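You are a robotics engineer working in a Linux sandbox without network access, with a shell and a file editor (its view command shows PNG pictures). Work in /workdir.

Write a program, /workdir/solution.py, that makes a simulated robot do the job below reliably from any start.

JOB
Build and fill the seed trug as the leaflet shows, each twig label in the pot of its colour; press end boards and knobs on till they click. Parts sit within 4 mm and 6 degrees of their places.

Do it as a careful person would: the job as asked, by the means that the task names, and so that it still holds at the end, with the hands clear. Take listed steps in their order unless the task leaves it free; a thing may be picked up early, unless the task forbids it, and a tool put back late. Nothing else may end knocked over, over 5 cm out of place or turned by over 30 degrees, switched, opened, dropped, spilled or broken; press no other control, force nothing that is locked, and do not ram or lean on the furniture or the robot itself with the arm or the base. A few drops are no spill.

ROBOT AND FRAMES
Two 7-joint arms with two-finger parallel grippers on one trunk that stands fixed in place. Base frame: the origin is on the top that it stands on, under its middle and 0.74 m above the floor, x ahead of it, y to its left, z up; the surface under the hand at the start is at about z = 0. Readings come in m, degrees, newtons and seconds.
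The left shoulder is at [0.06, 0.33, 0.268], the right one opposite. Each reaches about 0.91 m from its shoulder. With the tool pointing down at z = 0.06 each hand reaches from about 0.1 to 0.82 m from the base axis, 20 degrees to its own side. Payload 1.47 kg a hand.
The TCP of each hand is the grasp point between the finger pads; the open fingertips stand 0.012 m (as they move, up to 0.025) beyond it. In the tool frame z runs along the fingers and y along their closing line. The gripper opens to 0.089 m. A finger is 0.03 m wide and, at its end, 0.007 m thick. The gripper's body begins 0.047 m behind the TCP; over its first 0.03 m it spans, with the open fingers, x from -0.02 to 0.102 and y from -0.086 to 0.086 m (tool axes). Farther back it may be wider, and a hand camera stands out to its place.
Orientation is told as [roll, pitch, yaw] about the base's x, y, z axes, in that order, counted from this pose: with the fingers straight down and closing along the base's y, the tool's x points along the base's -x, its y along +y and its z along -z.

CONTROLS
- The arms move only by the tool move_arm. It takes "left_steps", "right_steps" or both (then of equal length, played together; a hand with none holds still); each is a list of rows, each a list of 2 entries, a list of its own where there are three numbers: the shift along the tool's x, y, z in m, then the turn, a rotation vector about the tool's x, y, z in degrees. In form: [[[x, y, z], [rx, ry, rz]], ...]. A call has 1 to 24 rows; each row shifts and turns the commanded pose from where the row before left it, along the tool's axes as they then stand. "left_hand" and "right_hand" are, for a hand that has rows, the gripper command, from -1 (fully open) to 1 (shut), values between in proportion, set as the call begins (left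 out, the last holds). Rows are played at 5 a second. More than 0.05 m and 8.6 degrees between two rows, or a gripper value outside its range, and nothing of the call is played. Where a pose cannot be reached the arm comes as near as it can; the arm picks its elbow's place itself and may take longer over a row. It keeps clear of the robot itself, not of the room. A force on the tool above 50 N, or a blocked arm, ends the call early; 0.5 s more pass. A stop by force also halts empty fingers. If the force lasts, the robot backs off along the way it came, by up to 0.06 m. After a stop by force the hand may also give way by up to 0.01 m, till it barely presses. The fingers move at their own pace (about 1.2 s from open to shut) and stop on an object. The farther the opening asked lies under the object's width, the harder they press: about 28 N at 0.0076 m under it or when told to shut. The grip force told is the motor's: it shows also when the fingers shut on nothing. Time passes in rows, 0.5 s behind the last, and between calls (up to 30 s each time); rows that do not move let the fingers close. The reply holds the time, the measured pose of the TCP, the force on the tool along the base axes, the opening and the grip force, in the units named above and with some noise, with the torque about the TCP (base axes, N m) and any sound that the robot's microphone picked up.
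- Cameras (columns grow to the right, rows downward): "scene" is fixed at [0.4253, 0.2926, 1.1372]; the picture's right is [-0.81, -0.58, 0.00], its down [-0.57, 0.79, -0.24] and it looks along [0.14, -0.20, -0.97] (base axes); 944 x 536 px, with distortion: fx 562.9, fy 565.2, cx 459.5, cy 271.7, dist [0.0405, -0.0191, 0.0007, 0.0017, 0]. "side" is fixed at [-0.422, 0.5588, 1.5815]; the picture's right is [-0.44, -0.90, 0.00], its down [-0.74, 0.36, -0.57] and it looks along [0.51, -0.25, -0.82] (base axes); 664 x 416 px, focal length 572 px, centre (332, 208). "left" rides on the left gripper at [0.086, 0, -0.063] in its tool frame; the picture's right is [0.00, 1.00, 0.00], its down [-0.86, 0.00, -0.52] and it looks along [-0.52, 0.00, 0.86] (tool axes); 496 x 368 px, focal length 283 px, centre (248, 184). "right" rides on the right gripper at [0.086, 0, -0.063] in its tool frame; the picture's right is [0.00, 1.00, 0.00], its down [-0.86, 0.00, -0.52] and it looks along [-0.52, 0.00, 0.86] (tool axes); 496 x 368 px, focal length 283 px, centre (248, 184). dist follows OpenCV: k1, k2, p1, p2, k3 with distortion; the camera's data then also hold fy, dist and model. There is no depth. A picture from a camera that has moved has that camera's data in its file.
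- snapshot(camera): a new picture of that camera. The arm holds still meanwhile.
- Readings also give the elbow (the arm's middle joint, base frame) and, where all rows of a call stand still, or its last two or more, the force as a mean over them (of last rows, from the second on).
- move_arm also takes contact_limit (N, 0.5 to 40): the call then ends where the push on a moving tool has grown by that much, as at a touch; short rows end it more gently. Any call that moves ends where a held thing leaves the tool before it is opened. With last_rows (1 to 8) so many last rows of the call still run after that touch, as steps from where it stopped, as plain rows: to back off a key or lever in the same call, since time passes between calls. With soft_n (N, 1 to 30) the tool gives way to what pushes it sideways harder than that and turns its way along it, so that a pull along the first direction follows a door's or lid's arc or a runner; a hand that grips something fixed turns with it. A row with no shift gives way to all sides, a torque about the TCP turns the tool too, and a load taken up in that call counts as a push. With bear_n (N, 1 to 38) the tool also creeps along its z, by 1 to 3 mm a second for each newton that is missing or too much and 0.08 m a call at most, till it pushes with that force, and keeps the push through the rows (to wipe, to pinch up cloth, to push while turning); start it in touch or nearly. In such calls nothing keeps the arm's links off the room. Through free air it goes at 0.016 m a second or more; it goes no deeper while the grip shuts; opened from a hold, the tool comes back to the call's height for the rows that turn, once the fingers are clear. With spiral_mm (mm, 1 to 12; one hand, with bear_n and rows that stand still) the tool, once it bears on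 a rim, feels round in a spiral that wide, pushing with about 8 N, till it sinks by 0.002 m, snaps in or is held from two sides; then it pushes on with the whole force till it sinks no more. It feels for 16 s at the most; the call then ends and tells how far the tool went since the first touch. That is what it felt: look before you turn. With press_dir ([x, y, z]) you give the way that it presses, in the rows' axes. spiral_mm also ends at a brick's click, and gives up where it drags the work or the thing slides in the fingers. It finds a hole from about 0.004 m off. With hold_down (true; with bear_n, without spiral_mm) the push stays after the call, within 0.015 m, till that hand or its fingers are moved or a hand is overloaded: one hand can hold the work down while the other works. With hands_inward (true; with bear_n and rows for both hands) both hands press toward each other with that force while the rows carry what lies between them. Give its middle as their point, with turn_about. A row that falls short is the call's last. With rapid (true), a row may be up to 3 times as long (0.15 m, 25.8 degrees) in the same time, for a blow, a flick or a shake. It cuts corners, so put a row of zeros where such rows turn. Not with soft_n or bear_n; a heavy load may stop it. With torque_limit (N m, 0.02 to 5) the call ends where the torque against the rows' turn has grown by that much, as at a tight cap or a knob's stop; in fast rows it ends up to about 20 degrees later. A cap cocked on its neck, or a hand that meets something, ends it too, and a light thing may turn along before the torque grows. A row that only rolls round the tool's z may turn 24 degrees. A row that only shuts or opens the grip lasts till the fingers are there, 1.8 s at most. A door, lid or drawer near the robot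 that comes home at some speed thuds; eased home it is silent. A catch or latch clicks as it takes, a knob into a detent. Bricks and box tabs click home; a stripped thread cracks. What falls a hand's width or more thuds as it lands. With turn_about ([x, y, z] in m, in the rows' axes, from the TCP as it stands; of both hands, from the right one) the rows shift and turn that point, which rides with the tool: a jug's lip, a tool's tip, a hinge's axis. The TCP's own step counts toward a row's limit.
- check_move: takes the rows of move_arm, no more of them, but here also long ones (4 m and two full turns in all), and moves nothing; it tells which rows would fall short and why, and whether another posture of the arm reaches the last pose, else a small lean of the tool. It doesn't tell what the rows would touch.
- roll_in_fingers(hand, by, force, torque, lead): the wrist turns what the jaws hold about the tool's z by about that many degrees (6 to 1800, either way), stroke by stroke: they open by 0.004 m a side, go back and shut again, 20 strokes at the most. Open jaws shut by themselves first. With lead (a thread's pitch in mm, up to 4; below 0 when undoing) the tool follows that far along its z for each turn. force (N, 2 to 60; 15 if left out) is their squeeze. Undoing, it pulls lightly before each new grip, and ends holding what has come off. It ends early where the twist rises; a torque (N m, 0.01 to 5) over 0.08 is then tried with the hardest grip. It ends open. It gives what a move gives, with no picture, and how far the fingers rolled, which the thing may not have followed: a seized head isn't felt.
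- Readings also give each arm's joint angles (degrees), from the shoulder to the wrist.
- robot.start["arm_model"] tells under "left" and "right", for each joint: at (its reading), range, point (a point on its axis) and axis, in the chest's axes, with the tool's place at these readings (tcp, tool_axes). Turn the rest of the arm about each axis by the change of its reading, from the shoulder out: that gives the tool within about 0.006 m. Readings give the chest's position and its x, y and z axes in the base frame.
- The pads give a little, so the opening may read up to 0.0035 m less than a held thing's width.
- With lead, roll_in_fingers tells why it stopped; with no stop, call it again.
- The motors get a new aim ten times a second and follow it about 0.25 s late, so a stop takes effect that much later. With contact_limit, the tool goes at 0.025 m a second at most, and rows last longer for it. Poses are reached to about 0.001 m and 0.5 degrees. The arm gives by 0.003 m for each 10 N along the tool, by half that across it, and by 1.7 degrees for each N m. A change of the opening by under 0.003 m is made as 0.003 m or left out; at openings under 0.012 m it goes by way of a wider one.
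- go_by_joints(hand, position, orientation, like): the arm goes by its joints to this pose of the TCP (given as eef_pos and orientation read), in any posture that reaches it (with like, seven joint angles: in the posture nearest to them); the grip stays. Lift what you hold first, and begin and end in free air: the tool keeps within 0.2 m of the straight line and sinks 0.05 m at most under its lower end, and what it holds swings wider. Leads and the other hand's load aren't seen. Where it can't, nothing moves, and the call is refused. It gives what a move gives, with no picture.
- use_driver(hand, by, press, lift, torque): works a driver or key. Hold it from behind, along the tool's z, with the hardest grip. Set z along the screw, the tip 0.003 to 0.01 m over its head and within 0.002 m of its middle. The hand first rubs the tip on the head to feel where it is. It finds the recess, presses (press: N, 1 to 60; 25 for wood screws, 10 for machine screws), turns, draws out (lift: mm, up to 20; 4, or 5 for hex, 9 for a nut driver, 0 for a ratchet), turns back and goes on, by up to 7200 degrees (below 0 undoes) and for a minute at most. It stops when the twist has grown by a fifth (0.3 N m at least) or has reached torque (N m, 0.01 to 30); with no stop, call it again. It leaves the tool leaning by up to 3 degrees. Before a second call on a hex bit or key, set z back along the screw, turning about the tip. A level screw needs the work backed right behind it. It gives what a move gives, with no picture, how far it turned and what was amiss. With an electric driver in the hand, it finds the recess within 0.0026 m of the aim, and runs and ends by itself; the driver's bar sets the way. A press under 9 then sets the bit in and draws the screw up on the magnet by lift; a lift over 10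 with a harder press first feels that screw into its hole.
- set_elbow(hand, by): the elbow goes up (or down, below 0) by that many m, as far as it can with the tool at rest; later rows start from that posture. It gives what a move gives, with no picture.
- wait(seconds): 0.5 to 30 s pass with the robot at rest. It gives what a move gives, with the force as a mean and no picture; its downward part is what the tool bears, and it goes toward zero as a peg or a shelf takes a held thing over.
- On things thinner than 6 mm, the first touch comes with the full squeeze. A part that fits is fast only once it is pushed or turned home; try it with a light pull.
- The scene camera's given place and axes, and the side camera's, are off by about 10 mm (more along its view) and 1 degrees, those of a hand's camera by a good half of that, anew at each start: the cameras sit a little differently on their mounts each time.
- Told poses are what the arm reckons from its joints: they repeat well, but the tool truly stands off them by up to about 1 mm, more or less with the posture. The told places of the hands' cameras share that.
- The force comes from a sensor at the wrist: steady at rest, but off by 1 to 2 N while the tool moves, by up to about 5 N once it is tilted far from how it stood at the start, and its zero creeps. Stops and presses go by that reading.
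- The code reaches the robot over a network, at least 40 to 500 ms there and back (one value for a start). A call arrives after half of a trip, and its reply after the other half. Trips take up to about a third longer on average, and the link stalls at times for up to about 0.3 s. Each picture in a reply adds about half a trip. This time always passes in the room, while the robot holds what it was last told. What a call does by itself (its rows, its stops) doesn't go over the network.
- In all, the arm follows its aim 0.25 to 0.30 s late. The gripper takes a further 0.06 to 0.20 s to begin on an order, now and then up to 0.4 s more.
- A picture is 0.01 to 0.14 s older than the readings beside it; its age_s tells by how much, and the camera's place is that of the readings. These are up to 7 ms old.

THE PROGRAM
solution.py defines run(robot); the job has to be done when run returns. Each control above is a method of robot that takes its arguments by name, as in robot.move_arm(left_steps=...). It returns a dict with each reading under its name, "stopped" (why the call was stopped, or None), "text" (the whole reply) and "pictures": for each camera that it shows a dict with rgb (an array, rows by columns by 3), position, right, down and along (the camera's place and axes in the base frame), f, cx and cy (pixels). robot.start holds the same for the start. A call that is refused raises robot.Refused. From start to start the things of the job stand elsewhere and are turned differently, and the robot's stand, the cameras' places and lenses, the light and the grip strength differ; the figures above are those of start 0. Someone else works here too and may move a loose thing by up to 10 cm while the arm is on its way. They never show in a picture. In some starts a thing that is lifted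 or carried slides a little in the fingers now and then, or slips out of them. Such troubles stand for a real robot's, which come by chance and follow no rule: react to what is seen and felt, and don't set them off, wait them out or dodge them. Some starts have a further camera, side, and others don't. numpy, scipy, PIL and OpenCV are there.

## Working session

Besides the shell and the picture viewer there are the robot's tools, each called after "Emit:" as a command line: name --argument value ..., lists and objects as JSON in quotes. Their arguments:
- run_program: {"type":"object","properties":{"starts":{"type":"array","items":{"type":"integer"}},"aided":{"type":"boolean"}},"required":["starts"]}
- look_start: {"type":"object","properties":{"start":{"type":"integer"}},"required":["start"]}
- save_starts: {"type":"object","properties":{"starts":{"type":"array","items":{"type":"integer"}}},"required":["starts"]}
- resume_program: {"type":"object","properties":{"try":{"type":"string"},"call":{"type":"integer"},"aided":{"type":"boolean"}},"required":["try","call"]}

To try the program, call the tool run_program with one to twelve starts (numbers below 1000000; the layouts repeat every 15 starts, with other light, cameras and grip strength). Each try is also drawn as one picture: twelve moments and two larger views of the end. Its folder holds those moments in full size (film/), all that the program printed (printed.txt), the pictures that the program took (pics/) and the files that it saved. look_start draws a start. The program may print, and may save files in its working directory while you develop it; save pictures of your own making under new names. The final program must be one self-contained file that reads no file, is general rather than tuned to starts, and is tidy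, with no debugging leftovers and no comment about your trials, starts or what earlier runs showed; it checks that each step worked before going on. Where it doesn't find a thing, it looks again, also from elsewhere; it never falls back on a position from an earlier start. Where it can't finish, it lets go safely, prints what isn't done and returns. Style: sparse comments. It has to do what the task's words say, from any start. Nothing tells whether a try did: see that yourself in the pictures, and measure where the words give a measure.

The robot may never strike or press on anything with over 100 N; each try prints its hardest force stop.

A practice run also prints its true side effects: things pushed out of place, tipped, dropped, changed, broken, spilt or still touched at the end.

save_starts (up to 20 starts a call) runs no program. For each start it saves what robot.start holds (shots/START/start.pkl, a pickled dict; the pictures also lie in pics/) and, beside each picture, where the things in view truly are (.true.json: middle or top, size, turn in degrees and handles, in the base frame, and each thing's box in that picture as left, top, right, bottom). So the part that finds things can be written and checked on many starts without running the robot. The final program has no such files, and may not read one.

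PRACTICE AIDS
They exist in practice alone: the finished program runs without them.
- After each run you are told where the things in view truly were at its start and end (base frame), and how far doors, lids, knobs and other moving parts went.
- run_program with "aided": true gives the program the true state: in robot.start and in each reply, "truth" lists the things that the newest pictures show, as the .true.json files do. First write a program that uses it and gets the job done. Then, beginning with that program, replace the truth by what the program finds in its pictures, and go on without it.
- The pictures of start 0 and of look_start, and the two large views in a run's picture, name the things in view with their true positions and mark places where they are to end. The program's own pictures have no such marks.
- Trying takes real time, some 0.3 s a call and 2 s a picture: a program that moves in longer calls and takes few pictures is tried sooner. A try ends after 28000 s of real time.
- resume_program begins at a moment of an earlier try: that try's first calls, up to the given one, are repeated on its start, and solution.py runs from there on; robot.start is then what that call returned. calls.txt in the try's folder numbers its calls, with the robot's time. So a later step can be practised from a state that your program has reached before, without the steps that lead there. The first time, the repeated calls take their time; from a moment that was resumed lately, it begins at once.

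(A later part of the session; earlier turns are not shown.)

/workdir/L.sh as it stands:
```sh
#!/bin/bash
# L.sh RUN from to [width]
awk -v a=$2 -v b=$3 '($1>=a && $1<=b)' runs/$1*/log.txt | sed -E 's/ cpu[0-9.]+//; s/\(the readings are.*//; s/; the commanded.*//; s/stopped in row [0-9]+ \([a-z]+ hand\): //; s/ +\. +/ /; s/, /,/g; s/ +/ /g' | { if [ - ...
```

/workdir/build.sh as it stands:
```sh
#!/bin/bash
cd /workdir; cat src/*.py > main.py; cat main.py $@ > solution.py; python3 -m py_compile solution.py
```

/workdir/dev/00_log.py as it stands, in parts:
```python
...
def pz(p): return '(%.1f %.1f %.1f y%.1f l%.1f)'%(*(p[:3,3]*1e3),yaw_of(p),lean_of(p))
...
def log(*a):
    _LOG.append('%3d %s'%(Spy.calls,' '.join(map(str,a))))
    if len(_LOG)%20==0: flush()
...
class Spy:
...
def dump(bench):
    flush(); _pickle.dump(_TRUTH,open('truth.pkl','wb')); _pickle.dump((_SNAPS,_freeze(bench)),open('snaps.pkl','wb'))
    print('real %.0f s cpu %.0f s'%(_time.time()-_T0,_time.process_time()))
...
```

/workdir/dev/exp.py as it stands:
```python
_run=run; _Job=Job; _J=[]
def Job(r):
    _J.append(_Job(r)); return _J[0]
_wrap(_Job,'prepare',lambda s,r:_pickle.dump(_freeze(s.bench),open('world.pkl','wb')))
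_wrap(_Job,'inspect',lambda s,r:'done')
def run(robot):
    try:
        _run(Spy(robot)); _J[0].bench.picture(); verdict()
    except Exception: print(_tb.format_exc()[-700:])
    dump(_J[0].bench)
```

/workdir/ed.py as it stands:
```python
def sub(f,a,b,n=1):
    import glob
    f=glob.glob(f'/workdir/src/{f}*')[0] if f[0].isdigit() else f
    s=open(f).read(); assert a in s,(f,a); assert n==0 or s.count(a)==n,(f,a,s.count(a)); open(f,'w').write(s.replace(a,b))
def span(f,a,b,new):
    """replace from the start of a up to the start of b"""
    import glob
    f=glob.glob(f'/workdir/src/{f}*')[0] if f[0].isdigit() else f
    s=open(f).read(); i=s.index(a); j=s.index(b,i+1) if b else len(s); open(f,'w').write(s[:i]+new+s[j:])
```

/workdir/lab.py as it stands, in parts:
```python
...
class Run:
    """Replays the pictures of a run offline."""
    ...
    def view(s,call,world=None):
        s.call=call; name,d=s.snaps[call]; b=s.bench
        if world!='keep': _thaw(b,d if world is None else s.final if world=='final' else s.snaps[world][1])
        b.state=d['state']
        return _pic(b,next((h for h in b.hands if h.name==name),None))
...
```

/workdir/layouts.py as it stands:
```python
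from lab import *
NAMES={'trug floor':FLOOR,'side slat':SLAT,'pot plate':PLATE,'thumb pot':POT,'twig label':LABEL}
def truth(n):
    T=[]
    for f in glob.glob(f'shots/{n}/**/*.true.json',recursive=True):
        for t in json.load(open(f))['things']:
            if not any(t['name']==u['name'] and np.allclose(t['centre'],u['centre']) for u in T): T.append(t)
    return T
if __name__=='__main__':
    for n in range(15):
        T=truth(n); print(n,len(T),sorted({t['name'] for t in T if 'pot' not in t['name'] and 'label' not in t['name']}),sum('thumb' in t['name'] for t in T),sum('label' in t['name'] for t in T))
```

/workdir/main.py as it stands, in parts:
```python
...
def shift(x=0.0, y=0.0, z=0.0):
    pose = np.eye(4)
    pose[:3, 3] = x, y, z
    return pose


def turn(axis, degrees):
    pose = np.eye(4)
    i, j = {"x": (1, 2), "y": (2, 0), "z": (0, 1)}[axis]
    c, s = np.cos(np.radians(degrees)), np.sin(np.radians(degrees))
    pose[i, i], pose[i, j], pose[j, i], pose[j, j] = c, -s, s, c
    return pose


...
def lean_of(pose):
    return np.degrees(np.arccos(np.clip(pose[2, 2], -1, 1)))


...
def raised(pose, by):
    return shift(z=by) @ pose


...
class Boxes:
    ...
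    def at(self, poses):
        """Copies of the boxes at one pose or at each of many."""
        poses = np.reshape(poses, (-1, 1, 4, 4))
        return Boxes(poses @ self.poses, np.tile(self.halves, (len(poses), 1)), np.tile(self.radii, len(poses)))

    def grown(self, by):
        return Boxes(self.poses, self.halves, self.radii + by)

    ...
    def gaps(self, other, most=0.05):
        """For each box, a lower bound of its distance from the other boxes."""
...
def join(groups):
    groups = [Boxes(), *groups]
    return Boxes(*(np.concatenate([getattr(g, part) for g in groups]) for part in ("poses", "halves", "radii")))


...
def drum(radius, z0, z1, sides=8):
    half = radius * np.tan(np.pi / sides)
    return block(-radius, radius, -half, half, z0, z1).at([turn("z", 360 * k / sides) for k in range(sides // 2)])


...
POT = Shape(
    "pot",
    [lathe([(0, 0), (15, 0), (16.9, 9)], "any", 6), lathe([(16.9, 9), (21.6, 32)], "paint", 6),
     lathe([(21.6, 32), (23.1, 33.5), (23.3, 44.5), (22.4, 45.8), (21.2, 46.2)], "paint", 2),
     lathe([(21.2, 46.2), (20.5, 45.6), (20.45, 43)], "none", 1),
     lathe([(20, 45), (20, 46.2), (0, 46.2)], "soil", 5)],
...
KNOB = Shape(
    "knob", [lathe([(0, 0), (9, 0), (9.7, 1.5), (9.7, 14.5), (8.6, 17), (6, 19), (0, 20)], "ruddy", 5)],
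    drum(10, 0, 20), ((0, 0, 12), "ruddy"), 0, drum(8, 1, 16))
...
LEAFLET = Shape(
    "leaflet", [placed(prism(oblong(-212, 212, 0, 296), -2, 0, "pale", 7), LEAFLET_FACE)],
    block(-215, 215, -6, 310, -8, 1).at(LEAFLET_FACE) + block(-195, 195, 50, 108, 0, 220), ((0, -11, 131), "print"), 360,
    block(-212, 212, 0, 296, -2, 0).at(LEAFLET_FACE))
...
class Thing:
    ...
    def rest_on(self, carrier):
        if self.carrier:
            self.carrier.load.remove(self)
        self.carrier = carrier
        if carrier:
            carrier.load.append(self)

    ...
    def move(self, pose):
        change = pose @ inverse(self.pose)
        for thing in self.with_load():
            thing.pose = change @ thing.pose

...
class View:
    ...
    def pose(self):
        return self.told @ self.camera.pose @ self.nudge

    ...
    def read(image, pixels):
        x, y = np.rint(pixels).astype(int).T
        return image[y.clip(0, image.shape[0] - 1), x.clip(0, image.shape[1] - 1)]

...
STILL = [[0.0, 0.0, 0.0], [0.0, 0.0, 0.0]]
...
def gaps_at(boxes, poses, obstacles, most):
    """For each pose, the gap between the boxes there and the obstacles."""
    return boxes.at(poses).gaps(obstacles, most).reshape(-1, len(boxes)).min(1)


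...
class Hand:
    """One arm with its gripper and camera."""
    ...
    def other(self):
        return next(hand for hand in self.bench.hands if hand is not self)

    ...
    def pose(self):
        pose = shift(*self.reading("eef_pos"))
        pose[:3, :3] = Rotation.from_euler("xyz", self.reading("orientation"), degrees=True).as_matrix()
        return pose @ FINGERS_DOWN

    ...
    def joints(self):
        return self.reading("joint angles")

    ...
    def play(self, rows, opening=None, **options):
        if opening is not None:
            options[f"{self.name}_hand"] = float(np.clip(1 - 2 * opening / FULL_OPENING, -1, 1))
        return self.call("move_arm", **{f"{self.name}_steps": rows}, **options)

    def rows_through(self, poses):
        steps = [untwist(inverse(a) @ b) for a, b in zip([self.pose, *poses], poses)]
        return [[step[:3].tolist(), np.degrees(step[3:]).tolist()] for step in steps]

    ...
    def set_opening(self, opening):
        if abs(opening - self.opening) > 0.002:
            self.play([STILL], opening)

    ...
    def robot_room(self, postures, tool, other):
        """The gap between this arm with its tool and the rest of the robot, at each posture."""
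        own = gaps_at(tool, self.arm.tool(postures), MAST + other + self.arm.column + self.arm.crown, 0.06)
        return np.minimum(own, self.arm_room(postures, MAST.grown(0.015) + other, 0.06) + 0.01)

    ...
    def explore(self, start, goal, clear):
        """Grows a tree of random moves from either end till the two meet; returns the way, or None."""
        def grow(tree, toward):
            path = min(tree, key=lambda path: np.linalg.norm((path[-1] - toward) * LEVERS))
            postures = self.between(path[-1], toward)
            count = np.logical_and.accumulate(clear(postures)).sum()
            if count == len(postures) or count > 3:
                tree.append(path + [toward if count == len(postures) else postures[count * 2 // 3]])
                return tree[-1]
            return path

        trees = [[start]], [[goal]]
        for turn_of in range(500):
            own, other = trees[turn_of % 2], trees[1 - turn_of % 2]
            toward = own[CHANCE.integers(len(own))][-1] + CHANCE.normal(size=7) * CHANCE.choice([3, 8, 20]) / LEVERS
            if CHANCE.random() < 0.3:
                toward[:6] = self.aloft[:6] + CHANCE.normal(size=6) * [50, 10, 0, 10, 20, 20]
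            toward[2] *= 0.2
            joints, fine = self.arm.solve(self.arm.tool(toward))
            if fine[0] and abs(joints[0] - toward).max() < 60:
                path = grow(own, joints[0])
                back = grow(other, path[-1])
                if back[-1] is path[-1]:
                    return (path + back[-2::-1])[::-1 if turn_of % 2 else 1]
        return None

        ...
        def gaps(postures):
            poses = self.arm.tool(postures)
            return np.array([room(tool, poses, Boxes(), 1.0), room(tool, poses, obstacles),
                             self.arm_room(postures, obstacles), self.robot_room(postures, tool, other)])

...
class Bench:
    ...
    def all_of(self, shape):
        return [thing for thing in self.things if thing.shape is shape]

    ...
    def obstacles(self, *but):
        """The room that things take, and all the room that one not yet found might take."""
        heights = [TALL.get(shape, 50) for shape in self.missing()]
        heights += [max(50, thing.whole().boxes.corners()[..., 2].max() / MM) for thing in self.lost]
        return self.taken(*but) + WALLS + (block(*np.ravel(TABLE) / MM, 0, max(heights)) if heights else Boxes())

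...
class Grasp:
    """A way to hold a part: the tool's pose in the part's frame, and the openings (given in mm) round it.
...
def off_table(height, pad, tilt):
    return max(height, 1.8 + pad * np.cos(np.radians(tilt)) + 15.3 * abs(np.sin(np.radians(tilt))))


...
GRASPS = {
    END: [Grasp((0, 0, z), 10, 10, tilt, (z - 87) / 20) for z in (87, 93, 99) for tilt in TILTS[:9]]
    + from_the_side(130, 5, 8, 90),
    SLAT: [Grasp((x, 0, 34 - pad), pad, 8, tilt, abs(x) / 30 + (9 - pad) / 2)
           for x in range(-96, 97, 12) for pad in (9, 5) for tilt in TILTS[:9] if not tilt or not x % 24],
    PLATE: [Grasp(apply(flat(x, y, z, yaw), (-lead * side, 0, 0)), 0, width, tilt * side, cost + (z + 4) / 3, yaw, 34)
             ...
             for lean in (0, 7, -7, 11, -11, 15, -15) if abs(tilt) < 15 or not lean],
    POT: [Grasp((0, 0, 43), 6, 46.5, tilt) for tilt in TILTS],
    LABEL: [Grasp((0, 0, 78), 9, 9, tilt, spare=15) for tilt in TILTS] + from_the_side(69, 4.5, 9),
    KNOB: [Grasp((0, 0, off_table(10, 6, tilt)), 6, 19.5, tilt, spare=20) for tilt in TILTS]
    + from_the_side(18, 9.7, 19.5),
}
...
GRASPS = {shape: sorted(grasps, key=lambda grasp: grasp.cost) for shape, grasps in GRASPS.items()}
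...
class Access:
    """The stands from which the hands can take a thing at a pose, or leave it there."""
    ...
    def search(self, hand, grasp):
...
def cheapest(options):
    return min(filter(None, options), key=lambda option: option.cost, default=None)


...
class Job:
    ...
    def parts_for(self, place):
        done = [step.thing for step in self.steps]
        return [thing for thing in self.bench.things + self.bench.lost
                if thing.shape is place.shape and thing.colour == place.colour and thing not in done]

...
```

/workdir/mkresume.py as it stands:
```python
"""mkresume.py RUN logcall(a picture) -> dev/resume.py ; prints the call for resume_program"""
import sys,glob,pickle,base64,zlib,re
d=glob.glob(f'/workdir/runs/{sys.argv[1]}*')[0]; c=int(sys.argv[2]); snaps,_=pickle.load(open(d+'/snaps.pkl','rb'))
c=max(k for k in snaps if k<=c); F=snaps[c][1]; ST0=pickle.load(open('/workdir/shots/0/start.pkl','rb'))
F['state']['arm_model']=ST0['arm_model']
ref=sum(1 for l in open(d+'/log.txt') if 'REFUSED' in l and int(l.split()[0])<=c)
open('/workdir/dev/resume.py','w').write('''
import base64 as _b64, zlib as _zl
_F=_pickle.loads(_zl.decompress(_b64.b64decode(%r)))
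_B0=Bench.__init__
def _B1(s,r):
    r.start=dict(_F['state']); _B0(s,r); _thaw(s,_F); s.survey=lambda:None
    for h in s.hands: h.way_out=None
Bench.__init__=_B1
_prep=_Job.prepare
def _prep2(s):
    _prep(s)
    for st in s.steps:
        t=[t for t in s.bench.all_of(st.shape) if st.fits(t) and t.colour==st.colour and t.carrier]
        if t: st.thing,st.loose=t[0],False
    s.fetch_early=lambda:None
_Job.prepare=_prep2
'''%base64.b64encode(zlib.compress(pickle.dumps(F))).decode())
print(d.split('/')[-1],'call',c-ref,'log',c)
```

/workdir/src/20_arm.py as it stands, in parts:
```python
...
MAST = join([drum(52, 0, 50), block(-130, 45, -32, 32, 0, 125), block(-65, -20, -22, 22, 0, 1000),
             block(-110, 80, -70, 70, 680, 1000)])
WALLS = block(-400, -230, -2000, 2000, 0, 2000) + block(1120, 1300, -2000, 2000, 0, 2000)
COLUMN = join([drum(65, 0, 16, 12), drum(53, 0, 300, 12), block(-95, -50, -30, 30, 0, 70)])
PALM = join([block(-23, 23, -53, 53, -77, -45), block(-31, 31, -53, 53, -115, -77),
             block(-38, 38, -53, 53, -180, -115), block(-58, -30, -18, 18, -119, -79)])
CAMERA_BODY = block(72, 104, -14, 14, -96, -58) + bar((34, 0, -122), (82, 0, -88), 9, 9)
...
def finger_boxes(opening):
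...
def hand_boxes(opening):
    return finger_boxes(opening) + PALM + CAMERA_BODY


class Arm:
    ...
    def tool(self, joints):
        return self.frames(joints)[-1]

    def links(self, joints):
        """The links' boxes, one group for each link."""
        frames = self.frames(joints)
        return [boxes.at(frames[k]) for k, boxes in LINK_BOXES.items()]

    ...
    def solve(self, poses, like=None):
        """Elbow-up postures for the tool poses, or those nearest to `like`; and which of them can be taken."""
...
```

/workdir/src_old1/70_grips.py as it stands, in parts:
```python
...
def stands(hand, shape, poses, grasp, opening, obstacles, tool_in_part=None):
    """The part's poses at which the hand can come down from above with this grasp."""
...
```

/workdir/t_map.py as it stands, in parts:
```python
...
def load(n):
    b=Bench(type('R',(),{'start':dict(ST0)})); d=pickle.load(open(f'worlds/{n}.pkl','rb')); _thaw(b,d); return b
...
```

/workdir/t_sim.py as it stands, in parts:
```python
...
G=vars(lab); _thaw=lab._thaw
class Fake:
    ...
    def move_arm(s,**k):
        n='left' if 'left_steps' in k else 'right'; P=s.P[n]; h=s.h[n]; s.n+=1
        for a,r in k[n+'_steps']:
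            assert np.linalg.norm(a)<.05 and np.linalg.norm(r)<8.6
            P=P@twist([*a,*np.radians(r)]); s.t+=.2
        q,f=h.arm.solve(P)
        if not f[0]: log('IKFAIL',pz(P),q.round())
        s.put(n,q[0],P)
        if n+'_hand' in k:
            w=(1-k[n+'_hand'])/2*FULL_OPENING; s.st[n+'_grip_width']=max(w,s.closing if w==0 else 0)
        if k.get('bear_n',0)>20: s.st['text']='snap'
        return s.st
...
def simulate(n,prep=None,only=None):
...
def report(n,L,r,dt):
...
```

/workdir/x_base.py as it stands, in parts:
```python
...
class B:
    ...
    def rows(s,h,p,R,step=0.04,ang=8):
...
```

```bash
cd /workdir && cat > t_k3.py <<'E'
from t_sim import *
w=lambda *a:sys.stdout.write(' '.join(map(str,a))+'\n')
def prep(j):
    for st in j.steps[:-2]:
        t=j.parts_for(st)[0]; t.rest_on(st.carrier); t.move(st.pose); st.thing=t; st.loose=False
_l=Hand.lifted
def lifted(s,near,free):
    x=_l(s,near,free)
    if abs(near[4])>120:
        w(s.name,'from',near.round())
        for way in x: w('  ',len(way),way[-1].round(),(s.arm.tool(way[-1])[0,:3,3]*1e3).round())
    return x
Hand.lifted=lifted
G['CHANCE']=np.random.default_rng(int(sys.argv[1]));j,r,L,dt=simulate(2,prep,lambda j:j.steps[-2:]); report(2,L,r,dt)
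E
python3 t_k3.py 1 | awk '!s[$0]++' | head -40
```

```text
right from [ -74.   34.    1.  151. -144.  -56.   -3.]
   1 [ -74.   34.    1.  151. -144.  -56.   -3.] [ 213. -335.   78.]
   2 [ -81.   30.   -0.  139. -156.  -70.    5.] [ 180. -419.  118.]
   2 [ -81.   20.    0.  141. -156.  -77.    9.] [ 180. -419.  168.]
   2 [ -79.   28.   -0.  142. -153.  -68.    5.] [ 192. -401.  118.]
   2 [ -83.   27.   -0.  130. -158.  -81.    9.] [ 171. -467.  158.]
   2 [ -73.   24.    1.  154. -145.  -62.    2.] [ 213. -335.  118.]
left from [  80.   33.   -1.  110. -141.   27.  154.]
   1 [  80.   33.   -1.  110. -141.   27.  154.] [ 210. -305.   78.]
   2 [  80.   23.   -1.  118. -138.   25.  151.] [ 203. -276.  118.]
   2 [  79.   11.   -1.  126. -134.   23.  146.] [ 194. -237.  168.]
   3 [  77.   -6.   -0.  136. -121.   17.  131.] [ 182. -189.  238.]
   4 [ 77. -14.  -2. 135. -93.  13. 100.] [ 182. -189.  318.]
   5 [ 91. -21. -11. 131. -63.  22.  68.] [ 182. -189.  418.]
2: 56 calls 92s robot, 32s cpu | knob right t60 c7.1; EXPLORE NONE CPU9.1; SAY KNOB: NO FREE WAY FOR THE RIGHT ARM; knob left t60 c7.9
```

```bash
cd /workdir && python3 - <<'E'
from ed import *
sub('50','''            joints, fine = self.arm.solve(self.arm.tool(toward))
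            if fine[0] and abs(joints[0] - toward).max() < 60:
                path = grow(own, joints[0])
                back = grow(other, path[-1])
                if back[-1] is path[-1]:
                    return (path + back[-2::-1])[::-1 if turn_of % 2 else 1]
''','''            path = grow(own, toward.clip(*self.arm.limits.T))
            back = grow(other, path[-1])
            if back[-1] is path[-1]:
                return (path + back[-2::-1])[::-1 if turn_of % 2 else 1]
''')
sub('50',"for turn_of in range(500):","for turn_of in range(400):")
E
./build.sh dev/00_log.py dev/exp.py; for s in 1 2 3; do python3 t_k.py $s | tail -1 | cut -c1-300; done;  ./build.sh dev/00_log.py dev/exp.py dev/resume.py
```

```text
2: 52 calls 91s robot, 25s cpu | knob right t60 c7.1; EXPLORE 17 CPU7.1; IKFAIL (213.2 -335.3 53.2 Y72.3 L120.0) [[ -62.   -1.   -0.  170.   42.   68. -171.]]; IKFAIL (213.2 -335.3 27.6 Y72.3 L120.0) [[ -63.    7.    2.  168.   45.   63. -176.]] x2; IKFAIL (213.2 -335.3 77.6 Y72.3 L120.0) [[ -63.   
2: 56 calls 92s robot, 34s cpu | knob right t60 c7.1; EXPLORE NONE CPU11.3; SAY KNOB: NO FREE WAY FOR THE RIGHT ARM; knob left t60 c7.9
2: 53 calls 88s robot, 22s cpu | knob right t60 c7.1; EXPLORE 14 CPU5.7; IKFAIL (213.2 -335.3 53.2 Y72.3 L120.0) [[ -62.   -1.   -0.  170.   42.   68. -171.]]; IKFAIL (213.2 -335.3 27.6 Y72.3 L120.0) [[ -63.    7.    2.  168.   45.   63. -176.]] x2; IKFAIL (213.2 -335.3 77.6 Y72.3 L120.0) [[ -63.   
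```

```bash
cd /workdir && sed -i "s/q,f=h.arm.solve(P)$/q,f=h.arm.solve(P,np.array(s.st[n+'_joint angles']))/" t_sim.py && grep -n "arm.solve" t_sim.py && for s in 1; do python3 t_k.py $s | tail -1 | cut -c1-300; done
```

```text
22:        q,f=h.arm.solve(P,np.array(s.st[n+'_joint angles']))
2: 56 calls 101s robot, 37s cpu | knob right t60 c7.1; EXPLORE 17 CPU6.6; EXPLORE 21 CPU10.4
```

Emit:
resume_program --try "023_start32" --call 667 --aided true

```text
start 32: the program ran to its end; ended at 1692 s after 173 calls; force stops 0; side effects: none; picture: runs/024_start32/film.png
truly, at the start (base frame, m): trug floor middle [0.487, 0.025, 0.016], turned -178.0 degrees; side slat middle [0.198, -0.038, 0.029], turned 176.0 degrees; side slat middle [0.195, -0.09, 0.029], turned 176.0 degrees; pot plate middle [0.746, -0.041, 0.012], turned -180.0 degrees; red thumb pot middle [0.664, 0.1, 0.023], turned -39.0 degrees; red twig label middle [0.238, 0.041, 0.049], turned 169.0 degrees; yellow thumb pot middle [0.442, 0.183, 0.023], turned -71.0 degrees; yellow twig label middle [0.12, 0.064, 0.049], turned 169.0 degrees; blue thumb pot middle [0.208, 0.241, 0.023], turned 140.0 degrees; blue twig label middle [0.316, 0.025, 0.049], turned 169.0 degrees; purple thumb pot middle [0.305, -0.145, 0.023], turned 11.0 degrees; purple twig label middle [0.159, 0.056, 0.049], turned 169.0 degrees; white thumb pot middle [0.606, 0.207, 0.023], turned -84.0 degrees; white twig label middle [0.198, 0.048, 0.049], turned 169.0 degrees; green thumb pot middle [0.912, 0.132, 0.023], turned -4.0 degrees; green twig label middle [0.277, 0.033, 0.049], turned 169.0 degrees
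truly, at the end (base frame, m): trug floor middle [0.487, 0.025, 0.016], turned -178.0 degrees; side slat middle [0.485, 0.096, 0.033], turned -178.0 degrees; side slat middle [0.489, -0.045, 0.033], turned -178.0 degrees; pot plate middle [0.487, 0.026, 0.035], turned -178.0 degrees; red thumb pot middle [0.554, -0.008, 0.037], turned 140.0 degrees; red twig label middle [0.553, -0.008, 0.07], turned 159.0 degrees; yellow thumb pot middle [0.488, -0.009, 0.037], turned -104.0 degrees; yellow twig label middle [0.487, -0.007, 0.07], turned 135.0 degrees; blue thumb pot middle [0.422, -0.012, 0.037], turned -152.0 degrees; blue twig label middle [0.421, -0.012, 0.07], turned 147.0 degrees; purple thumb pot middle [0.553, 0.062, 0.037], turned -17.0 degrees; purple twig label middle [0.553, 0.062, 0.07], turned 177.0 degrees; white thumb pot middle [0.487, 0.062, 0.037], turned -138.0 degrees; white twig label middle [0.487, 0.062, 0.07], turned 173.0 degrees; green thumb pot middle [0.419, 0.058, 0.037], turned -48.0 degrees; green twig label middle [0.417, 0.057, 0.07], turned 157.0 degrees
knob: the fingers did not get to the knob
knob: the fingers did not get to the knob
knob: the fingers did not get to the knob
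knob: the fingers did not get to the knob
knob: the left arm fell short
knob: the fingers did not get to the knob
knob: the fingers did not get to the knob
knob: the fingers did not get to the knob
knob: the fingers did not get to the knob
knob: no free way for the right arm
knob: the right arm fell short
knob: the right arm fell short
knob: the left arm fell short
knob: the left arm fell short
knob: the fingers did not get to the knob
knob: the fingers did not get to the knob
Stopped: gave up on the knob.
Not done: knob.
TRUE board x0, slat x2 1.1/0, plate x1 1.0/0, b pot x6 2.4/0, label x6 3.2/5, andle x0, knob x0
real 647 s cpu 105 s
```

```bash
cd /workdir && Q=1 ./L.sh 024_start32 1 48 330 | grep -v "^[0-9]* PIC"
```

```text
 1 move r 1 right=0.11 t1307 [433.7,28.3,281.6] F [0.1,0.6,0.1] w39.6 q [50,-8,5,130,-59,44,-85] 
 2 go_b r 0 t1311 [274.1,-70.8,410.1] F [0.0,0.3,-0.1] w39.6 q [52,-25,-1,111,0,94,-84] miss1 
 3 go_b r 0 t1314 [385.4,-414.1,410.5] F [0.4,0.6,0.1] w39.6 q [-13,-25,-1,111,0,94,-37] miss1 
 4 go_b r 0 t1316 [121.9,-660.7,410.0] F [0.0,0.2,0.1] w39.6 q [-77,-25,-2,111,-1,94,10] miss3 
 5 go_b r 0 t1319 [210.4,-900.4,304.9] F [0.1,0.3,0.3] w39.6 q [-78,-2,-1,125,-79,8,10] miss0 
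 6 go_b r 0 t1320 [310.9,-684.1,141.7] F [-0.1,0.8,0.3] w39.6 q [-75,9,-4,133,-117,-35,9] miss4 
 7 go_b r 0 t1322 [180.7,-418.1,168.2] F [0.0,0.7,0.5] w39.6 q [-77,20,-2,140,-156,-78,8] miss3 
 8 go_b r 0 t1324 [215.2,-334.3,77.6] F [0.3,0.5,0.7] w39.6 q [-73,34,2,150,-145,-56,-2] miss1 
 9 PIC right
 9 find_again slat rack False (195.7 -56.2 -0.4 y176.9 l0.0)
 10 move r 10 conta=4 t1326 [215.0,-335.4,73.9] F [0.2,0.5,0.5] w39.6 q [-74,34,2,150,-145,-56,-2] right hand out of reach,approached as far as the arm can: row 4 (row 4: the arm would meet the robot's body; short by 0.004 m and 0.0 degrees)
 11 PIC right
 11 find_again leaflet False (475.5 -309.2 -0.3 y179.3 l0.0)
 12 move r 18 conta=3 t1328 [215.0,-335.4,73.9] F [0.2,0.6,0.2] w39.6 q [-74,34,2,150,-145,-56,-2] right hand out of reach,approached as far as the arm can: row 2 (row 2: the arm would meet the robot's body; short by 0.004 m and 0.0 degrees)
 13 move r 4 t1329 [215.2,-335.4,77.4] F [0.3,0.6,0.3] w39.6 q [-73,34,2,150,-145,-56,-2] 
 13 plan_for knob left tilt 60 cost 7.3 (219.9 -318.9 0.1 y2.0 l0.0) 
 14 move l 1 left_=0.11 t1333 [590.1,29.2,204.4] F [0.1,-0.3,-0.2] w39.1 q [29,29,1,82,0,70,8] 
 15 go_b r 0 t1335 [182.0,-418.1,167.3] F [0.1,0.4,0.1] w39.6 q [-77,21,-2,140,-156,-78,8] miss3 
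 16 go_b r 0 t1337 [320.0,-653.7,114.3] F [0.5,1.1,0.1] w39.6 q [-75,14,-3,133,-117,-38,6] miss2 
 17 go_b r 0 t1338 [253.2,-877.5,203.7] F [0.1,0.5,0.2] w39.6 q [-73,7,-4,127,-77,2,3] miss3 
 18 go_b r 0 t1342 [164.5,-719.6,276.8] F [0.2,0.4,0.2] w39.6 q [-69,-6,-6,114,-1,82,1] miss6 
 19 go_b l 0 t1346 [183.6,-187.7,238.3] F [-1.0,-1.1,-0.1] w39.1 q [75,-6,1,135,-126,14,134] miss1 
 20 go_b l 0 t1347 [195.6,-236.6,168.1] F [-1.1,-0.9,0.1] w39.1 q [75,11,3,126,-139,21,148] miss3 
 21 go_b l 0 t1349 [205.0,-275.1,117.7] F [-1.1,-0.8,-0.1] w39.1 q [74,23,5,118,-143,25,152] miss5 
 22 go_b l 0 t1350 [212.5,-305.2,78.3] F [-0.7,-1.4,-0.2] w39.1 q [74,33,4,110,-145,27,154] miss5 
 23 PIC left
 24 move l 10 conta=4 t1352 [211.6,-304.9,75.1] F [-1.2,-1.2,0.0] w39.1 q [74,33,4,110,-145,27,154] left hand out of reach,approached as far as the arm can: row 4 (row 4: the arm would meet the robot's body; short by 0.004 m and 0.0 degrees)
 25 PIC left
 26 move l 18 conta=3 t1353 [211.7,-304.9,75.1] F [-1.1,-1.0,-0.1] w39.1 q [74,33,4,110,-145,27,154] left hand out of reach,approached as far as the arm can: row 2 (row 2: the arm would meet the robot's body; short by 0.004 m and 0.0 degrees)
 26 plan_for knob left tilt 60 cost 11.3 (219.4 -320.1 0.1 y2.0 l0.0) 
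 27 go_b l 0 t1357 [184.1,-187.7,235.5] F [-0.9,-1.3,0.1] w39.1 q [72,-5,3,135,-127,15,135] miss2 
 28 go_b l 0 t1360 [184.5,-188.0,417.6] F [-0.9,-1.4,0.0] w39.1 q [43,-26,33,138,7,5,9] miss1 
 29 go_b l 0 t1362 [238.3,-218.8,317.4] F [-0.5,-0.8,-0.4] w39.1 q [77,-1,9,132,63,-19,-51] miss10 
 30 go_b l 0 t1364 [238.0,-218.8,237.5] F [-0.9,-1.2,0.0] w39.1 q [81,8,-1,142,25,-31,-15] miss2 
 31 go_b l 0 t1366 [196.4,-237.5,168.2] F [-1.1,-1.2,-0.3] w39.1 q [87,21,-1,139,27,-42,-10] miss2 
 32 go_b l 0 t1367 [213.2,-304.7,77.8] F [-1.1,-1.1,-0.1] w39.1 q [85,44,-1,120,22,-45,-6] miss2 
 33 PIC left
 34 move l 10 conta=4 t1369 [212.0,-306.1,73.2] F [-1.0,-1.0,0.1] w39.1 q [85,45,-1,119,22,-45,-6] left hand out of reach,approached as far as the arm can: row 4 (row 4: the arm would meet the robot's body; short by 0.004 m and 0.0 degrees)
 35 PIC left
 36 move l 18 conta=3 t1371 [212.0,-306.0,73.2] F [-0.9,-1.0,0.1] w39.1 q [85,45,-1,119,22,-45,-6] left hand out of reach,approached as far as the arm can: row 2 (row 2: the arm would meet the robot's body; short by 0.004 m and 0.0 degrees)
 37 move l 4 t1372 [212.2,-305.6,78.1] F [-0.8,-1.3,-0.2] w39.1 q [85,44,-1,120,23,-45,-7] 
 37 plan_for knob left tilt 60 cost 19.9 (219.5 -320.4 0.1 y2.0 l0.0) 
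 38 PIC left
 39 move l 10 conta=4 t1375 [213.1,-305.6,73.7] F [-1.0,-1.0,-0.2] w39.1 q [85,44,-1,119,23,-44,-7] left hand out of reach,approached as far as the arm can: row 4 (row 4: the arm would meet the robot's body; short by 0.004 m and 0.0 degrees)
 40 PIC left
 41 move l 18 conta=3 t1377 [213.1,-305.7,73.7] F [-1.0,-1.1,-0.2] w39.1 q [85,44,-1,119,23,-44,-7] left hand out of reach,approached as far as the arm can: row 2 (row 2: the arm would meet the robot's body; short by 0.004 m and 0.0 degrees)
 42 move l 4 t1378 [213.0,-305.7,76.8] F [-0.9,-1.1,-0.2] w39.1 q [85,44,-1,120,23,-44,-7] 
 42 plan_for knob left tilt 60 cost 9.2 (219.6 -320.4 0.1 y2.0 l0.0) 
 43 go_b l 0 t1384 [196.4,-236.9,166.8] F [-0.8,-1.1,-0.2] w39.1 q [86,21,0,139,27,-41,-10] miss1 
 44 go_b l 0 t1385 [238.2,-219.2,236.7] F [-0.7,-1.3,0.2] w39.1 q [82,8,-2,141,24,-30,-14] miss1 
 45 go_b l 0 t1387 [237.7,-219.8,317.1] F [-1.0,-1.5,0.1] w39.1 q [90,-1,-4,130,68,-19,-57] miss5 
 46 go_b l 0 t1389 [185.0,-189.0,416.0] F [-0.9,-1.2,-0.1] w39.1 q [41,-26,35,137,9,6,7] miss1 
 47 go_b l 0 t1392 [234.2,-222.5,318.2] F [-0.9,-0.8,-0.3] w39.1 q [72,-5,4,126,-85,26,101] miss3 
 48 go_b l 0 t1394 [283.7,-259.7,238.2] F [-0.9,-0.8,-0.2] w39.1 q [69,11,3,117,-105,23,119] miss1 
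```

```bash
cd /workdir && grep -h "robot's body" runs/024_start32/log.txt | sed -E 's/ F \[[^]]*\]//; s/hand out of.*short by/ /' | awk '{k=$7 $8 $9; if(!s[substr($7,1,3) substr($8,1,3)]++) print}' | cut -c1-140 | head -12; python3 mkresume.py 024_start32 33; sed -n '698,702p' runs/024_start32/calls.txt; wc -l runs/024_start32/calls.txt
cat > dev/probe.py <<'E'
def run(robot):
    j=Job(Spy(robot)); b=j.bench; h=b.hands[0]; h.play([STILL]); P0=h.pose
    def low(P):
        poses=[raised(P,.04)]+[raised(P,.04-.005*k) for k in range(1,22)]
        t=robot.check_move(left_steps=h.rows_through(poses))['text']; return t
    print(low(P0)[:700])
    import re
    for w in (.039,.0):
        h.set_opening(w)
        for dy in (0,.03,.06,.1,.15):
            o=[]
            for dx in (-.04,-.02,0,.01,.02,.03,.04,.06,.08):
                t=low(shift(dx,dy)@P0); m=re.search(r'row (\d+)',t)
                o.append('ok' if 'every row' in t else '%d%s'%(P0[2,3]*1e3+40-5*(int(m[1])-1),'B' if 'body' in t else 'A' if 'other arm' in t else '?'))
            print(w,dy,' '.join(o))
E
./build.sh dev/00_log.py dev/exp.py dev/resume.py dev/probe.py
```

```text
 10   . move r 10 conta=4 t1326 [215.0, -335.4, 73.9] w39.6 q [-74, 34, 2, 150, -145, -56, -2]  right   0.004 m and 0.0 degrees)
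 52   . move l 8  t1398 [200.6, -278.5, 98.4] w39.1 q [83, 27, 2, 116, -115, 37, 142]  left   0.01 m and 0.0 degrees)
 64   . move r 10 conta=4 t1441 [212.5, -305.8, 68.5] w39.6 q [80, 24, 0, 157, 142, -49, 1]  right   0.004 m and 0.0 degrees)
 93   . move r 10 conta=4 t1503 [215.3, -332.9, 68.8] w39.6 q [-72, 24, 0, 157, -141, -49, -1]  right   0.004 m and 0.0 degrees)
119   . move r 11  t1568 [211.4, -342.2, 83.9] w39.6 q [-81, 32, 1, 154, -144, -56, -4]  right   0.01 m and 0.0 degrees)
135   . move l 8  t1598 [203.2, -286.7, 93.4] w39.1 q [81, 29, 2, 115, -122, 34, 144]  left   0.013 m and 0.0 degrees)
148   . move r 10 conta=4 t1626 [216.4, -332.8, 66.9] w39.6 q [-71, 26, 2, 155, -143, -49, 0]  right   0.004 m and 0.0 degrees)
153   . move r 6  t1647 [207.4, -332.1, 93.0] w39.6 q [-71, 23, 2, 154, -147, -55, 0]  right   0.007 m and 2.0 degrees)
024_start32 call 33 log 33
698 1365.5 s go_by_joints
699 1367.1 s go_by_joints
700 1367.3 s snapshot
701 1369.1 s move_arm
702 1369.4 s snapshot
834 runs/024_start32/calls.txt
```

Emit:
resume_program --try "024_start32" --call 700 --aided true

```text
start 32: the program ran to its end; ended at 1392 s after 93 calls; force stops 0; side effects: none; picture: runs/025_start32/film.png
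truly, at the start (base frame, m): trug floor middle [0.487, 0.025, 0.016], turned -178.0 degrees; side slat middle [0.198, -0.038, 0.029], turned 176.0 degrees; side slat middle [0.195, -0.09, 0.029], turned 176.0 degrees; pot plate middle [0.746, -0.041, 0.012], turned -180.0 degrees; red thumb pot middle [0.664, 0.1, 0.023], turned -39.0 degrees; red twig label middle [0.238, 0.041, 0.049], turned 169.0 degrees; yellow thumb pot middle [0.442, 0.183, 0.023], turned -71.0 degrees; yellow twig label middle [0.12, 0.064, 0.049], turned 169.0 degrees; blue thumb pot middle [0.208, 0.241, 0.023], turned 140.0 degrees; blue twig label middle [0.316, 0.025, 0.049], turned 169.0 degrees; purple thumb pot middle [0.305, -0.145, 0.023], turned 11.0 degrees; purple twig label middle [0.159, 0.056, 0.049], turned 169.0 degrees; white thumb pot middle [0.606, 0.207, 0.023], turned -84.0 degrees; white twig label middle [0.198, 0.048, 0.049], turned 169.0 degrees; green thumb pot middle [0.912, 0.132, 0.023], turned -4.0 degrees; green twig label middle [0.277, 0.033, 0.049], turned 169.0 degrees
truly, at the end (base frame, m): trug floor middle [0.487, 0.025, 0.016], turned -178.0 degrees; side slat middle [0.485, 0.096, 0.033], turned -178.0 degrees; side slat middle [0.489, -0.045, 0.033], turned -178.0 degrees; pot plate middle [0.487, 0.026, 0.035], turned -178.0 degrees; red thumb pot middle [0.554, -0.008, 0.037], turned 140.0 degrees; red twig label middle [0.553, -0.008, 0.07], turned 159.0 degrees; yellow thumb pot middle [0.488, -0.009, 0.037], turned -104.0 degrees; yellow twig label middle [0.487, -0.007, 0.07], turned 135.0 degrees; blue thumb pot middle [0.422, -0.012, 0.037], turned -152.0 degrees; blue twig label middle [0.421, -0.012, 0.07], turned 147.0 degrees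; purple thumb pot middle [0.553, 0.062, 0.037], turned -17.0 degrees; purple twig label middle [0.553, 0.062, 0.07], turned 177.0 degrees; white thumb pot middle [0.487, 0.062, 0.037], turned -138.0 degrees; white twig label middle [0.487, 0.062, 0.07], turned 173.0 degrees; green thumb pot middle [0.419, 0.058, 0.037], turned -48.0 degrees; green twig label middle [0.417, 0.057, 0.07], turned 157.0 degrees
left hand would fall short: row 11, 12, 13, 14, 15, 16, 17, 18, 19, 20, 21, 22 (row 11: the arm would meet the robot's body; short by 0.005 m and 0.0 degrees; no clear posture reaches the last pose from here; it does with the tool turned by [-14.0, -6.0, 0.0] degrees about the base axes)
0.039 0 117B 117A 67B ok ok ok ok ok ok
0.039 0.03 117A 117A ok ok ok ok ok ok ok
0.039 0.06 22B ok ok ok ok ok ok ok ok
0.039 0.1 ok ok ok ok ok ok ok ok ok
0.039 0.15 ok ok ok ok ok ok ok ok ok
0.0 0 117A 117A ok ok ok ok ok ok ok
0.0 0.03 117A 117A ok ok ok ok ok ok ok
0.0 0.06 22B ok ok ok ok ok ok ok ok
0.0 0.1 ok ok ok ok ok ok ok ok ok
0.0 0.15 ok ok ok ok ok ok ok ok ok
```

```bash
cd /workdir && cat > dev/probe.py <<'E'
def run(robot):
    import re
    j=Job(Spy(robot)); b=j.bench; h=b.hands[0]; h.play([STILL]); P0=h.pose; rng=np.random.default_rng(0); out=[]
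    for w in (.039,.028,0.06):
        h.set_opening(w)
        for n in range(45):
            z=rng.uniform(-.065,.03); P=shift(.07,rng.uniform(-.01,.07),z)@P0; P[:3,:3]=(turn('z',rng.uniform(-10,25))@P@turn('y',rng.uniform(-25,0)*np.sign(P0[2,0])*-1))[:3,:3]
            poses=[shift(.07,.03,.03)@P0,P]+[shift(-.04-.004*k)@P for k in range(21)]
            t=robot.check_move(left_steps=h.rows_through(poses))['text']; m=re.search(r'row (\d+)',t)
            if m and int(m[1])>3: out.append((h.opening,poses[int(m[1])-1],t,h.other.joints))
    _pickle.dump(out,open('probe.pkl','wb')); print(len(out))
E
./build.sh dev/00_log.py dev/exp.py dev/resume.py dev/probe.py
```

```text
(no output)
```

Emit:
resume_program --try "024_start32" --call 700 --aided true

```text
start 32: the program ran to its end; ended at 1404 s after 138 calls; force stops 0; side effects: none; picture: runs/026_start32/film.png
truly, at the start (base frame, m): trug floor middle [0.487, 0.025, 0.016], turned -178.0 degrees; side slat middle [0.198, -0.038, 0.029], turned 176.0 degrees; side slat middle [0.195, -0.09, 0.029], turned 176.0 degrees; pot plate middle [0.746, -0.041, 0.012], turned -180.0 degrees; red thumb pot middle [0.664, 0.1, 0.023], turned -39.0 degrees; red twig label middle [0.238, 0.041, 0.049], turned 169.0 degrees; yellow thumb pot middle [0.442, 0.183, 0.023], turned -71.0 degrees; yellow twig label middle [0.12, 0.064, 0.049], turned 169.0 degrees; blue thumb pot middle [0.208, 0.241, 0.023], turned 140.0 degrees; blue twig label middle [0.316, 0.025, 0.049], turned 169.0 degrees; purple thumb pot middle [0.305, -0.145, 0.023], turned 11.0 degrees; purple twig label middle [0.159, 0.056, 0.049], turned 169.0 degrees; white thumb pot middle [0.606, 0.207, 0.023], turned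 -84.0 degrees; white twig label middle [0.198, 0.048, 0.049], turned 169.0 degrees; green thumb pot middle [0.912, 0.132, 0.023], turned -4.0 degrees; green twig label middle [0.277, 0.033, 0.049], turned 169.0 degrees
truly, at the end (base frame, m): trug floor middle [0.487, 0.025, 0.016], turned -178.0 degrees; side slat middle [0.485, 0.096, 0.033], turned -178.0 degrees; side slat middle [0.489, -0.045, 0.033], turned -178.0 degrees; pot plate middle [0.487, 0.026, 0.035], turned -178.0 degrees; red thumb pot middle [0.554, -0.008, 0.037], turned 140.0 degrees; red twig label middle [0.553, -0.008, 0.07], turned 159.0 degrees; yellow thumb pot middle [0.488, -0.009, 0.037], turned -104.0 degrees; yellow twig label middle [0.487, -0.007, 0.07], turned 135.0 degrees; blue thumb pot middle [0.422, -0.012, 0.037], turned -152.0 degrees; blue twig label middle [0.421, -0.012, 0.07], turned 147.0 degrees; purple thumb pot middle [0.553, 0.062, 0.037], turned -17.0 degrees; purple twig label middle [0.553, 0.062, 0.07], turned 177.0 degrees; white thumb pot middle [0.487, 0.062, 0.037], turned -138.0 degrees; white twig label middle [0.487, 0.062, 0.07], turned 173.0 degrees; green thumb pot middle [0.419, 0.058, 0.037], turned -48.0 degrees; green twig label middle [0.417, 0.057, 0.07], turned 157.0 degrees
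121
```

```bash
cd /workdir && cat > t_x3.py <<'E'
from lab import *
import re
w=lambda *a:sys.stdout.write(' '.join(map(str,a))+'\n')
r=Run('022_start37'); b=r.bench; h,o=b.hands; rows=[]
for W,P,t,Qo in pickle.load(open('runs/026_start32/probe.pkl','rb')):
    Q=h.arm.solve(P)[0][0]
    mine=dict(zip(['l1','l3','l4','l5'],h.arm.links(Q)),fing=finger_boxes(W).at(P),palm=PALM.at(P),cam=CAMERA_BODY.at(P))
    kind='B' if "robot's body" in t else 'A' if 'other arm' in t else '?'
    th=dict(col=o.arm.column,mast=MAST) if kind=='B' else dict(zip(['l1','l3','l4','l5'],o.arm.links(Qo)))
    g=sorted((a.gaps(c,.2).min(),k,j) for k,a in mine.items() for j,c in th.items())[:2]
    rows.append((kind,g[0][1]+'-'+g[0][2],round(W*1e3),round(P[2,3]*1e3),round(g[0][0]*1e3)))
import collections
D=collections.defaultdict(list)
for k,n,W,z,g in sorted(rows): D[k,n,W].append((z,g))
for k,v in D.items(): w(k,' '.join('%d:%d'%x for x in v))
E
python3 t_x3.py
```

```text
('?', 'cam-l1', 28) 107:21
('?', 'cam-l1', 39) 78:42
('A', 'cam-l1', 28) 94:5 96:7
('A', 'cam-l1', 39) 96:9
('A', 'cam-l1', 60) 102:12
('B', 'fing-col', 60) 98:12
('B', 'l3-mast', 28) 13:-25 26:-25 43:-9 47:-22 47:-20 51:-13 62:-23 66:-23 67:1 68:-20 77:-13 89:-19 93:-33 96:-23
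('B', 'l3-mast', 39) 15:-18 17:-22 25:-13 37:-18 43:-16 45:-22 47:-8 58:-4 64:-16 67:-12 71:-12 76:-40 81:-16 90:-20 94:-20 96:4 101:-22 102:-23
('B', 'l3-mast', 60) 17:-9 20:3 21:-12 29:-19 37:-17 63:-6 77:-8 79:-12 81:-11 84:5 91:-24 105:-5 106:-20
('B', 'l4-mast', 28) 14:-16 24:-38 31:-40 58:-21 61:15 71:7 79:-17 84:-17 100:-9
('B', 'l4-mast', 39) 27:-39 38:-25 49:-10 65:-19 90:-36 95:-38
('B', 'l4-mast', 60) 20:-28 32:-30 35:-41 54:-33 57:-8 65:-29 68:-17 73:-36 79:-24 87:-39 91:-33 92:-15
('B', 'l5-mast', 28) 19:-40 60:-48 61:-22 66:-41 67:-57 69:-47 81:-46 81:5 82:-13 90:-30 95:-35
('B', 'l5-mast', 39) 14:-34 20:-36 21:-28 24:-24 26:-24 50:-50 51:-5 52:-39 55:-43 55:-38 73:-12 85:-30 86:-9 90:-51
('B', 'l5-mast', 60) 14:-24 23:-24 41:-35 43:-58 47:-15 54:-24 54:-15 61:-45 63:-35 65:-3 66:-55 72:-29 88:-39 91:-24 92:-29 94:-49 98:-36
```

```bash
cd /workdir && sed -i "s/th=dict(col=o.arm.column,mast=MAST) if/mine={k:v for k,v in mine.items() if k[0]!='l'}; th=dict(col=o.arm.column,mast=MAST) if/" t_x3.py && python3 t_x3.py
```

```text
('?', 'cam-l1', 28) 107:21
('?', 'cam-l1', 39) 78:42
('A', 'cam-l1', 28) 94:5 96:7
('A', 'cam-l1', 39) 96:9
('A', 'cam-l1', 60) 102:12
('B', 'fing-col', 28) 13:39 14:45 19:47 24:47 26:17 31:39 43:23 47:22 51:23 58:19 60:42 61:22 61:49 66:23 66:27 67:23 67:26 68:33 69:40 71:22 77:24 79:19 81:9 81:56 82:9 84:22 89:19 90:10 93:10 95:29 96:9 100:9
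('B', 'fing-col', 39) 14:19 15:11 17:30 20:32 21:34 24:20 25:19 26:41 27:46 38:21 43:19 45:26 47:20 49:20 50:47 51:21 52:20 55:59 58:20 64:66 65:29 67:23 71:20 73:22 76:26 81:21 85:10 86:12 90:8 90:24 90:41 94:8 95:20 96:10 101:8 102:9
('B', 'fing-col', 60) 14:19 17:8 20:11 20:30 21:15 23:33 29:24 32:28 35:27 37:22 41:16 43:39 47:35 54:23 54:50 54:54 57:21 61:42 63:23 63:52 65:21 65:24 66:51 68:23 72:35 73:27 77:21 79:10 79:20 81:13 84:19 87:46 88:28 91:11 91:15 91:20 92:16 92:22 94:42 98:12 98:56 105:12 106:9
('B', 'palm-col', 28) 47:20 62:20
('B', 'palm-col', 39) 37:17 55:48
```

```bash
cd /workdir && python3 - <<'E'
from ed import *
sub('20',"COLUMN = join([drum(65, 0, 16, 12), drum(53, 0, 300, 12)","COLUMN = join([drum(69, 0, 110, 12), drum(54, 0, 300, 12)")
sub('50',"MAST.grown(0.015) + other","MAST + other")
sub('70',"""    KNOB: [Grasp((0, 0, off_table(10, 6, tilt)), 6, 19.5, tilt, spare=20) for tilt in TILTS]
    + from""","""    KNOB: [Grasp((0, 0, off_table(10, 6, tilt)), 6, 19.5, tilt, (20 - spare) / 8, spare=spare)
           for tilt in TILTS for spare in (20, 9)] + from""")
sub('70',"""    POT: [Grasp((0, 0, 43), 6, 46.5, tilt) for tilt in TILTS],""","""    POT: [Grasp((0, 0, 43), 6, 46.5, tilt, (16 - spare) / 4, spare=spare) for tilt in TILTS for spare in (16, 9)],""")
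E
./build.sh dev/00_log.py dev/exp.py; cat > t_k3.py <<'E'
from t_map import *
w=lambda *a:sys.stdout.write(' '.join(map(str,a))+'\n')
r=Run('023_start32'); r.view(676)
for b in r.bench,load(2):
 k=[t for t in b.all_of(KNOB) if t.pose[1,3]<-.3][0]; w(pz(k.pose),pz(b.all_of(LEAFLET)[0].pose))
 for fl in (False,True):
  A=Access(k,k.pose,b.obstacles(k),True,flipped=fl)
  for h in b.hands:
   for g in GRASPS[KNOB]:
    S=A.stands(h,g)
    if S: s=cheapest(S); w(fl,h.name,'tilt %.0f'%(180-lean_of(g.pose)),g.wide,len(S),s.joints.round(),s.cost.round(1),s.rise.round(3),(gaps_at(hand_boxes(g.wide),s.tool,b.obstacles(k),.02)*1e3).round(),(gaps_at(hand_boxes(g.wide),s.tool,b.hands[1].arm.column,.05)*1e3).round())
E
python3 t_k3.py
```

```text
(218.8 -319.2 0.0 y2.0 l0.0) (475.1 -308.1 -0.3 y179.9 l0.0)
False left tilt 60 0.0395 1 [ 85.  52.  -2. 116.  20. -49.  -3.] 4.4 0.05 [4.] [9.]
False left tilt 50 0.0285 1 [ 93.  47.  -9. 115.  30. -31.  -4.] 3.2 0.05 [7.] [8.]
False left tilt 60 0.0285 2 [ 89.  53.  -3. 114.  28. -48.  -5.] 3.0 0.05 [9.] [9.]
True left tilt 50 0.0285 1 [  79.   40.   -3.  102. -137.   14.  148.] 3.4 0.05 [7.] [8.]
True left tilt 60 0.0285 1 [  79.   39.   -0.  108. -149.   30.  162.] 3.3 0.05 [9.] [9.]
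True right tilt 60 0.0395 1 [ 82.  45.  -1. 146. 143. -50.   7.] 4.4 0.05 [4.] [9.]
True right tilt 50 0.0285 2 [ -71.   35.    1.  153. -141.  -44.   -5.] 3.8 0.05 [10.] [11.]
True right tilt 60 0.0285 4 [ -74.   45.    1.  146. -143.  -51.   -7.] 2.6 0.05 [12.] [11.]
(218.2 -319.6 0.0 y-3.7 l0.0) (475.8 -307.8 -0.2 y179.8 l0.2)
False left tilt 50 0.0285 1 [ 91.  47.  -8. 116.  26. -32.  -4.] 3.9 0.05 [5.] [9.]
True left tilt 50 0.0285 1 [  78.   40.   -3.  101. -141.   13.  151.] 4.2 0.05 [5.] [9.]
True right tilt 60 0.0395 1 [ -72.   45.    1.  145. -144.  -51.   -6.] 4.4 0.125 [7.] [11.]
True right tilt 40 0.0285 1 [ -65.   24.    0.  158. -140.  -39.   -1.] 5.4 0.05 [7.] [12.]
True right tilt 50 0.0285 3 [ -73.   34.    1.  153. -140.  -44.   -6.] 3.8 0.05 [14.] [9.]
True right tilt 60 0.0285 2 [ -76.   45.    1.  147. -143.  -50.   -8.] 3.1 0.05 [16.] [9.]
```

```bash
cd /workdir && python3 - <<'E'
s=open('mkresume.py').read()
s=s.replace("print(d.split('/')[-1],'call',c-ref,'log',c)","""L=[l for l in open(d+'/log.txt') if l.split() and l.split()[0].isdigit()]; allref=sum('REFUSED' in l for l in L)
off=len(open(d+'/calls.txt').read().strip().split('\\n'))-(int(L[-1].split()[0])-allref)
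print(d.split('/')[-1],'call',c-ref+off,'log',c,'off',off)""")
open('mkresume.py','w').write(s)
E
python3 mkresume.py 024_start32 33; python3 mkresume.py 023_start32 668; ./build.sh dev/00_log.py dev/exp.py dev/resume.py
```

```text
024_start32 call 700 log 33 off 667
023_start32 call 667 log 668 off 0
```

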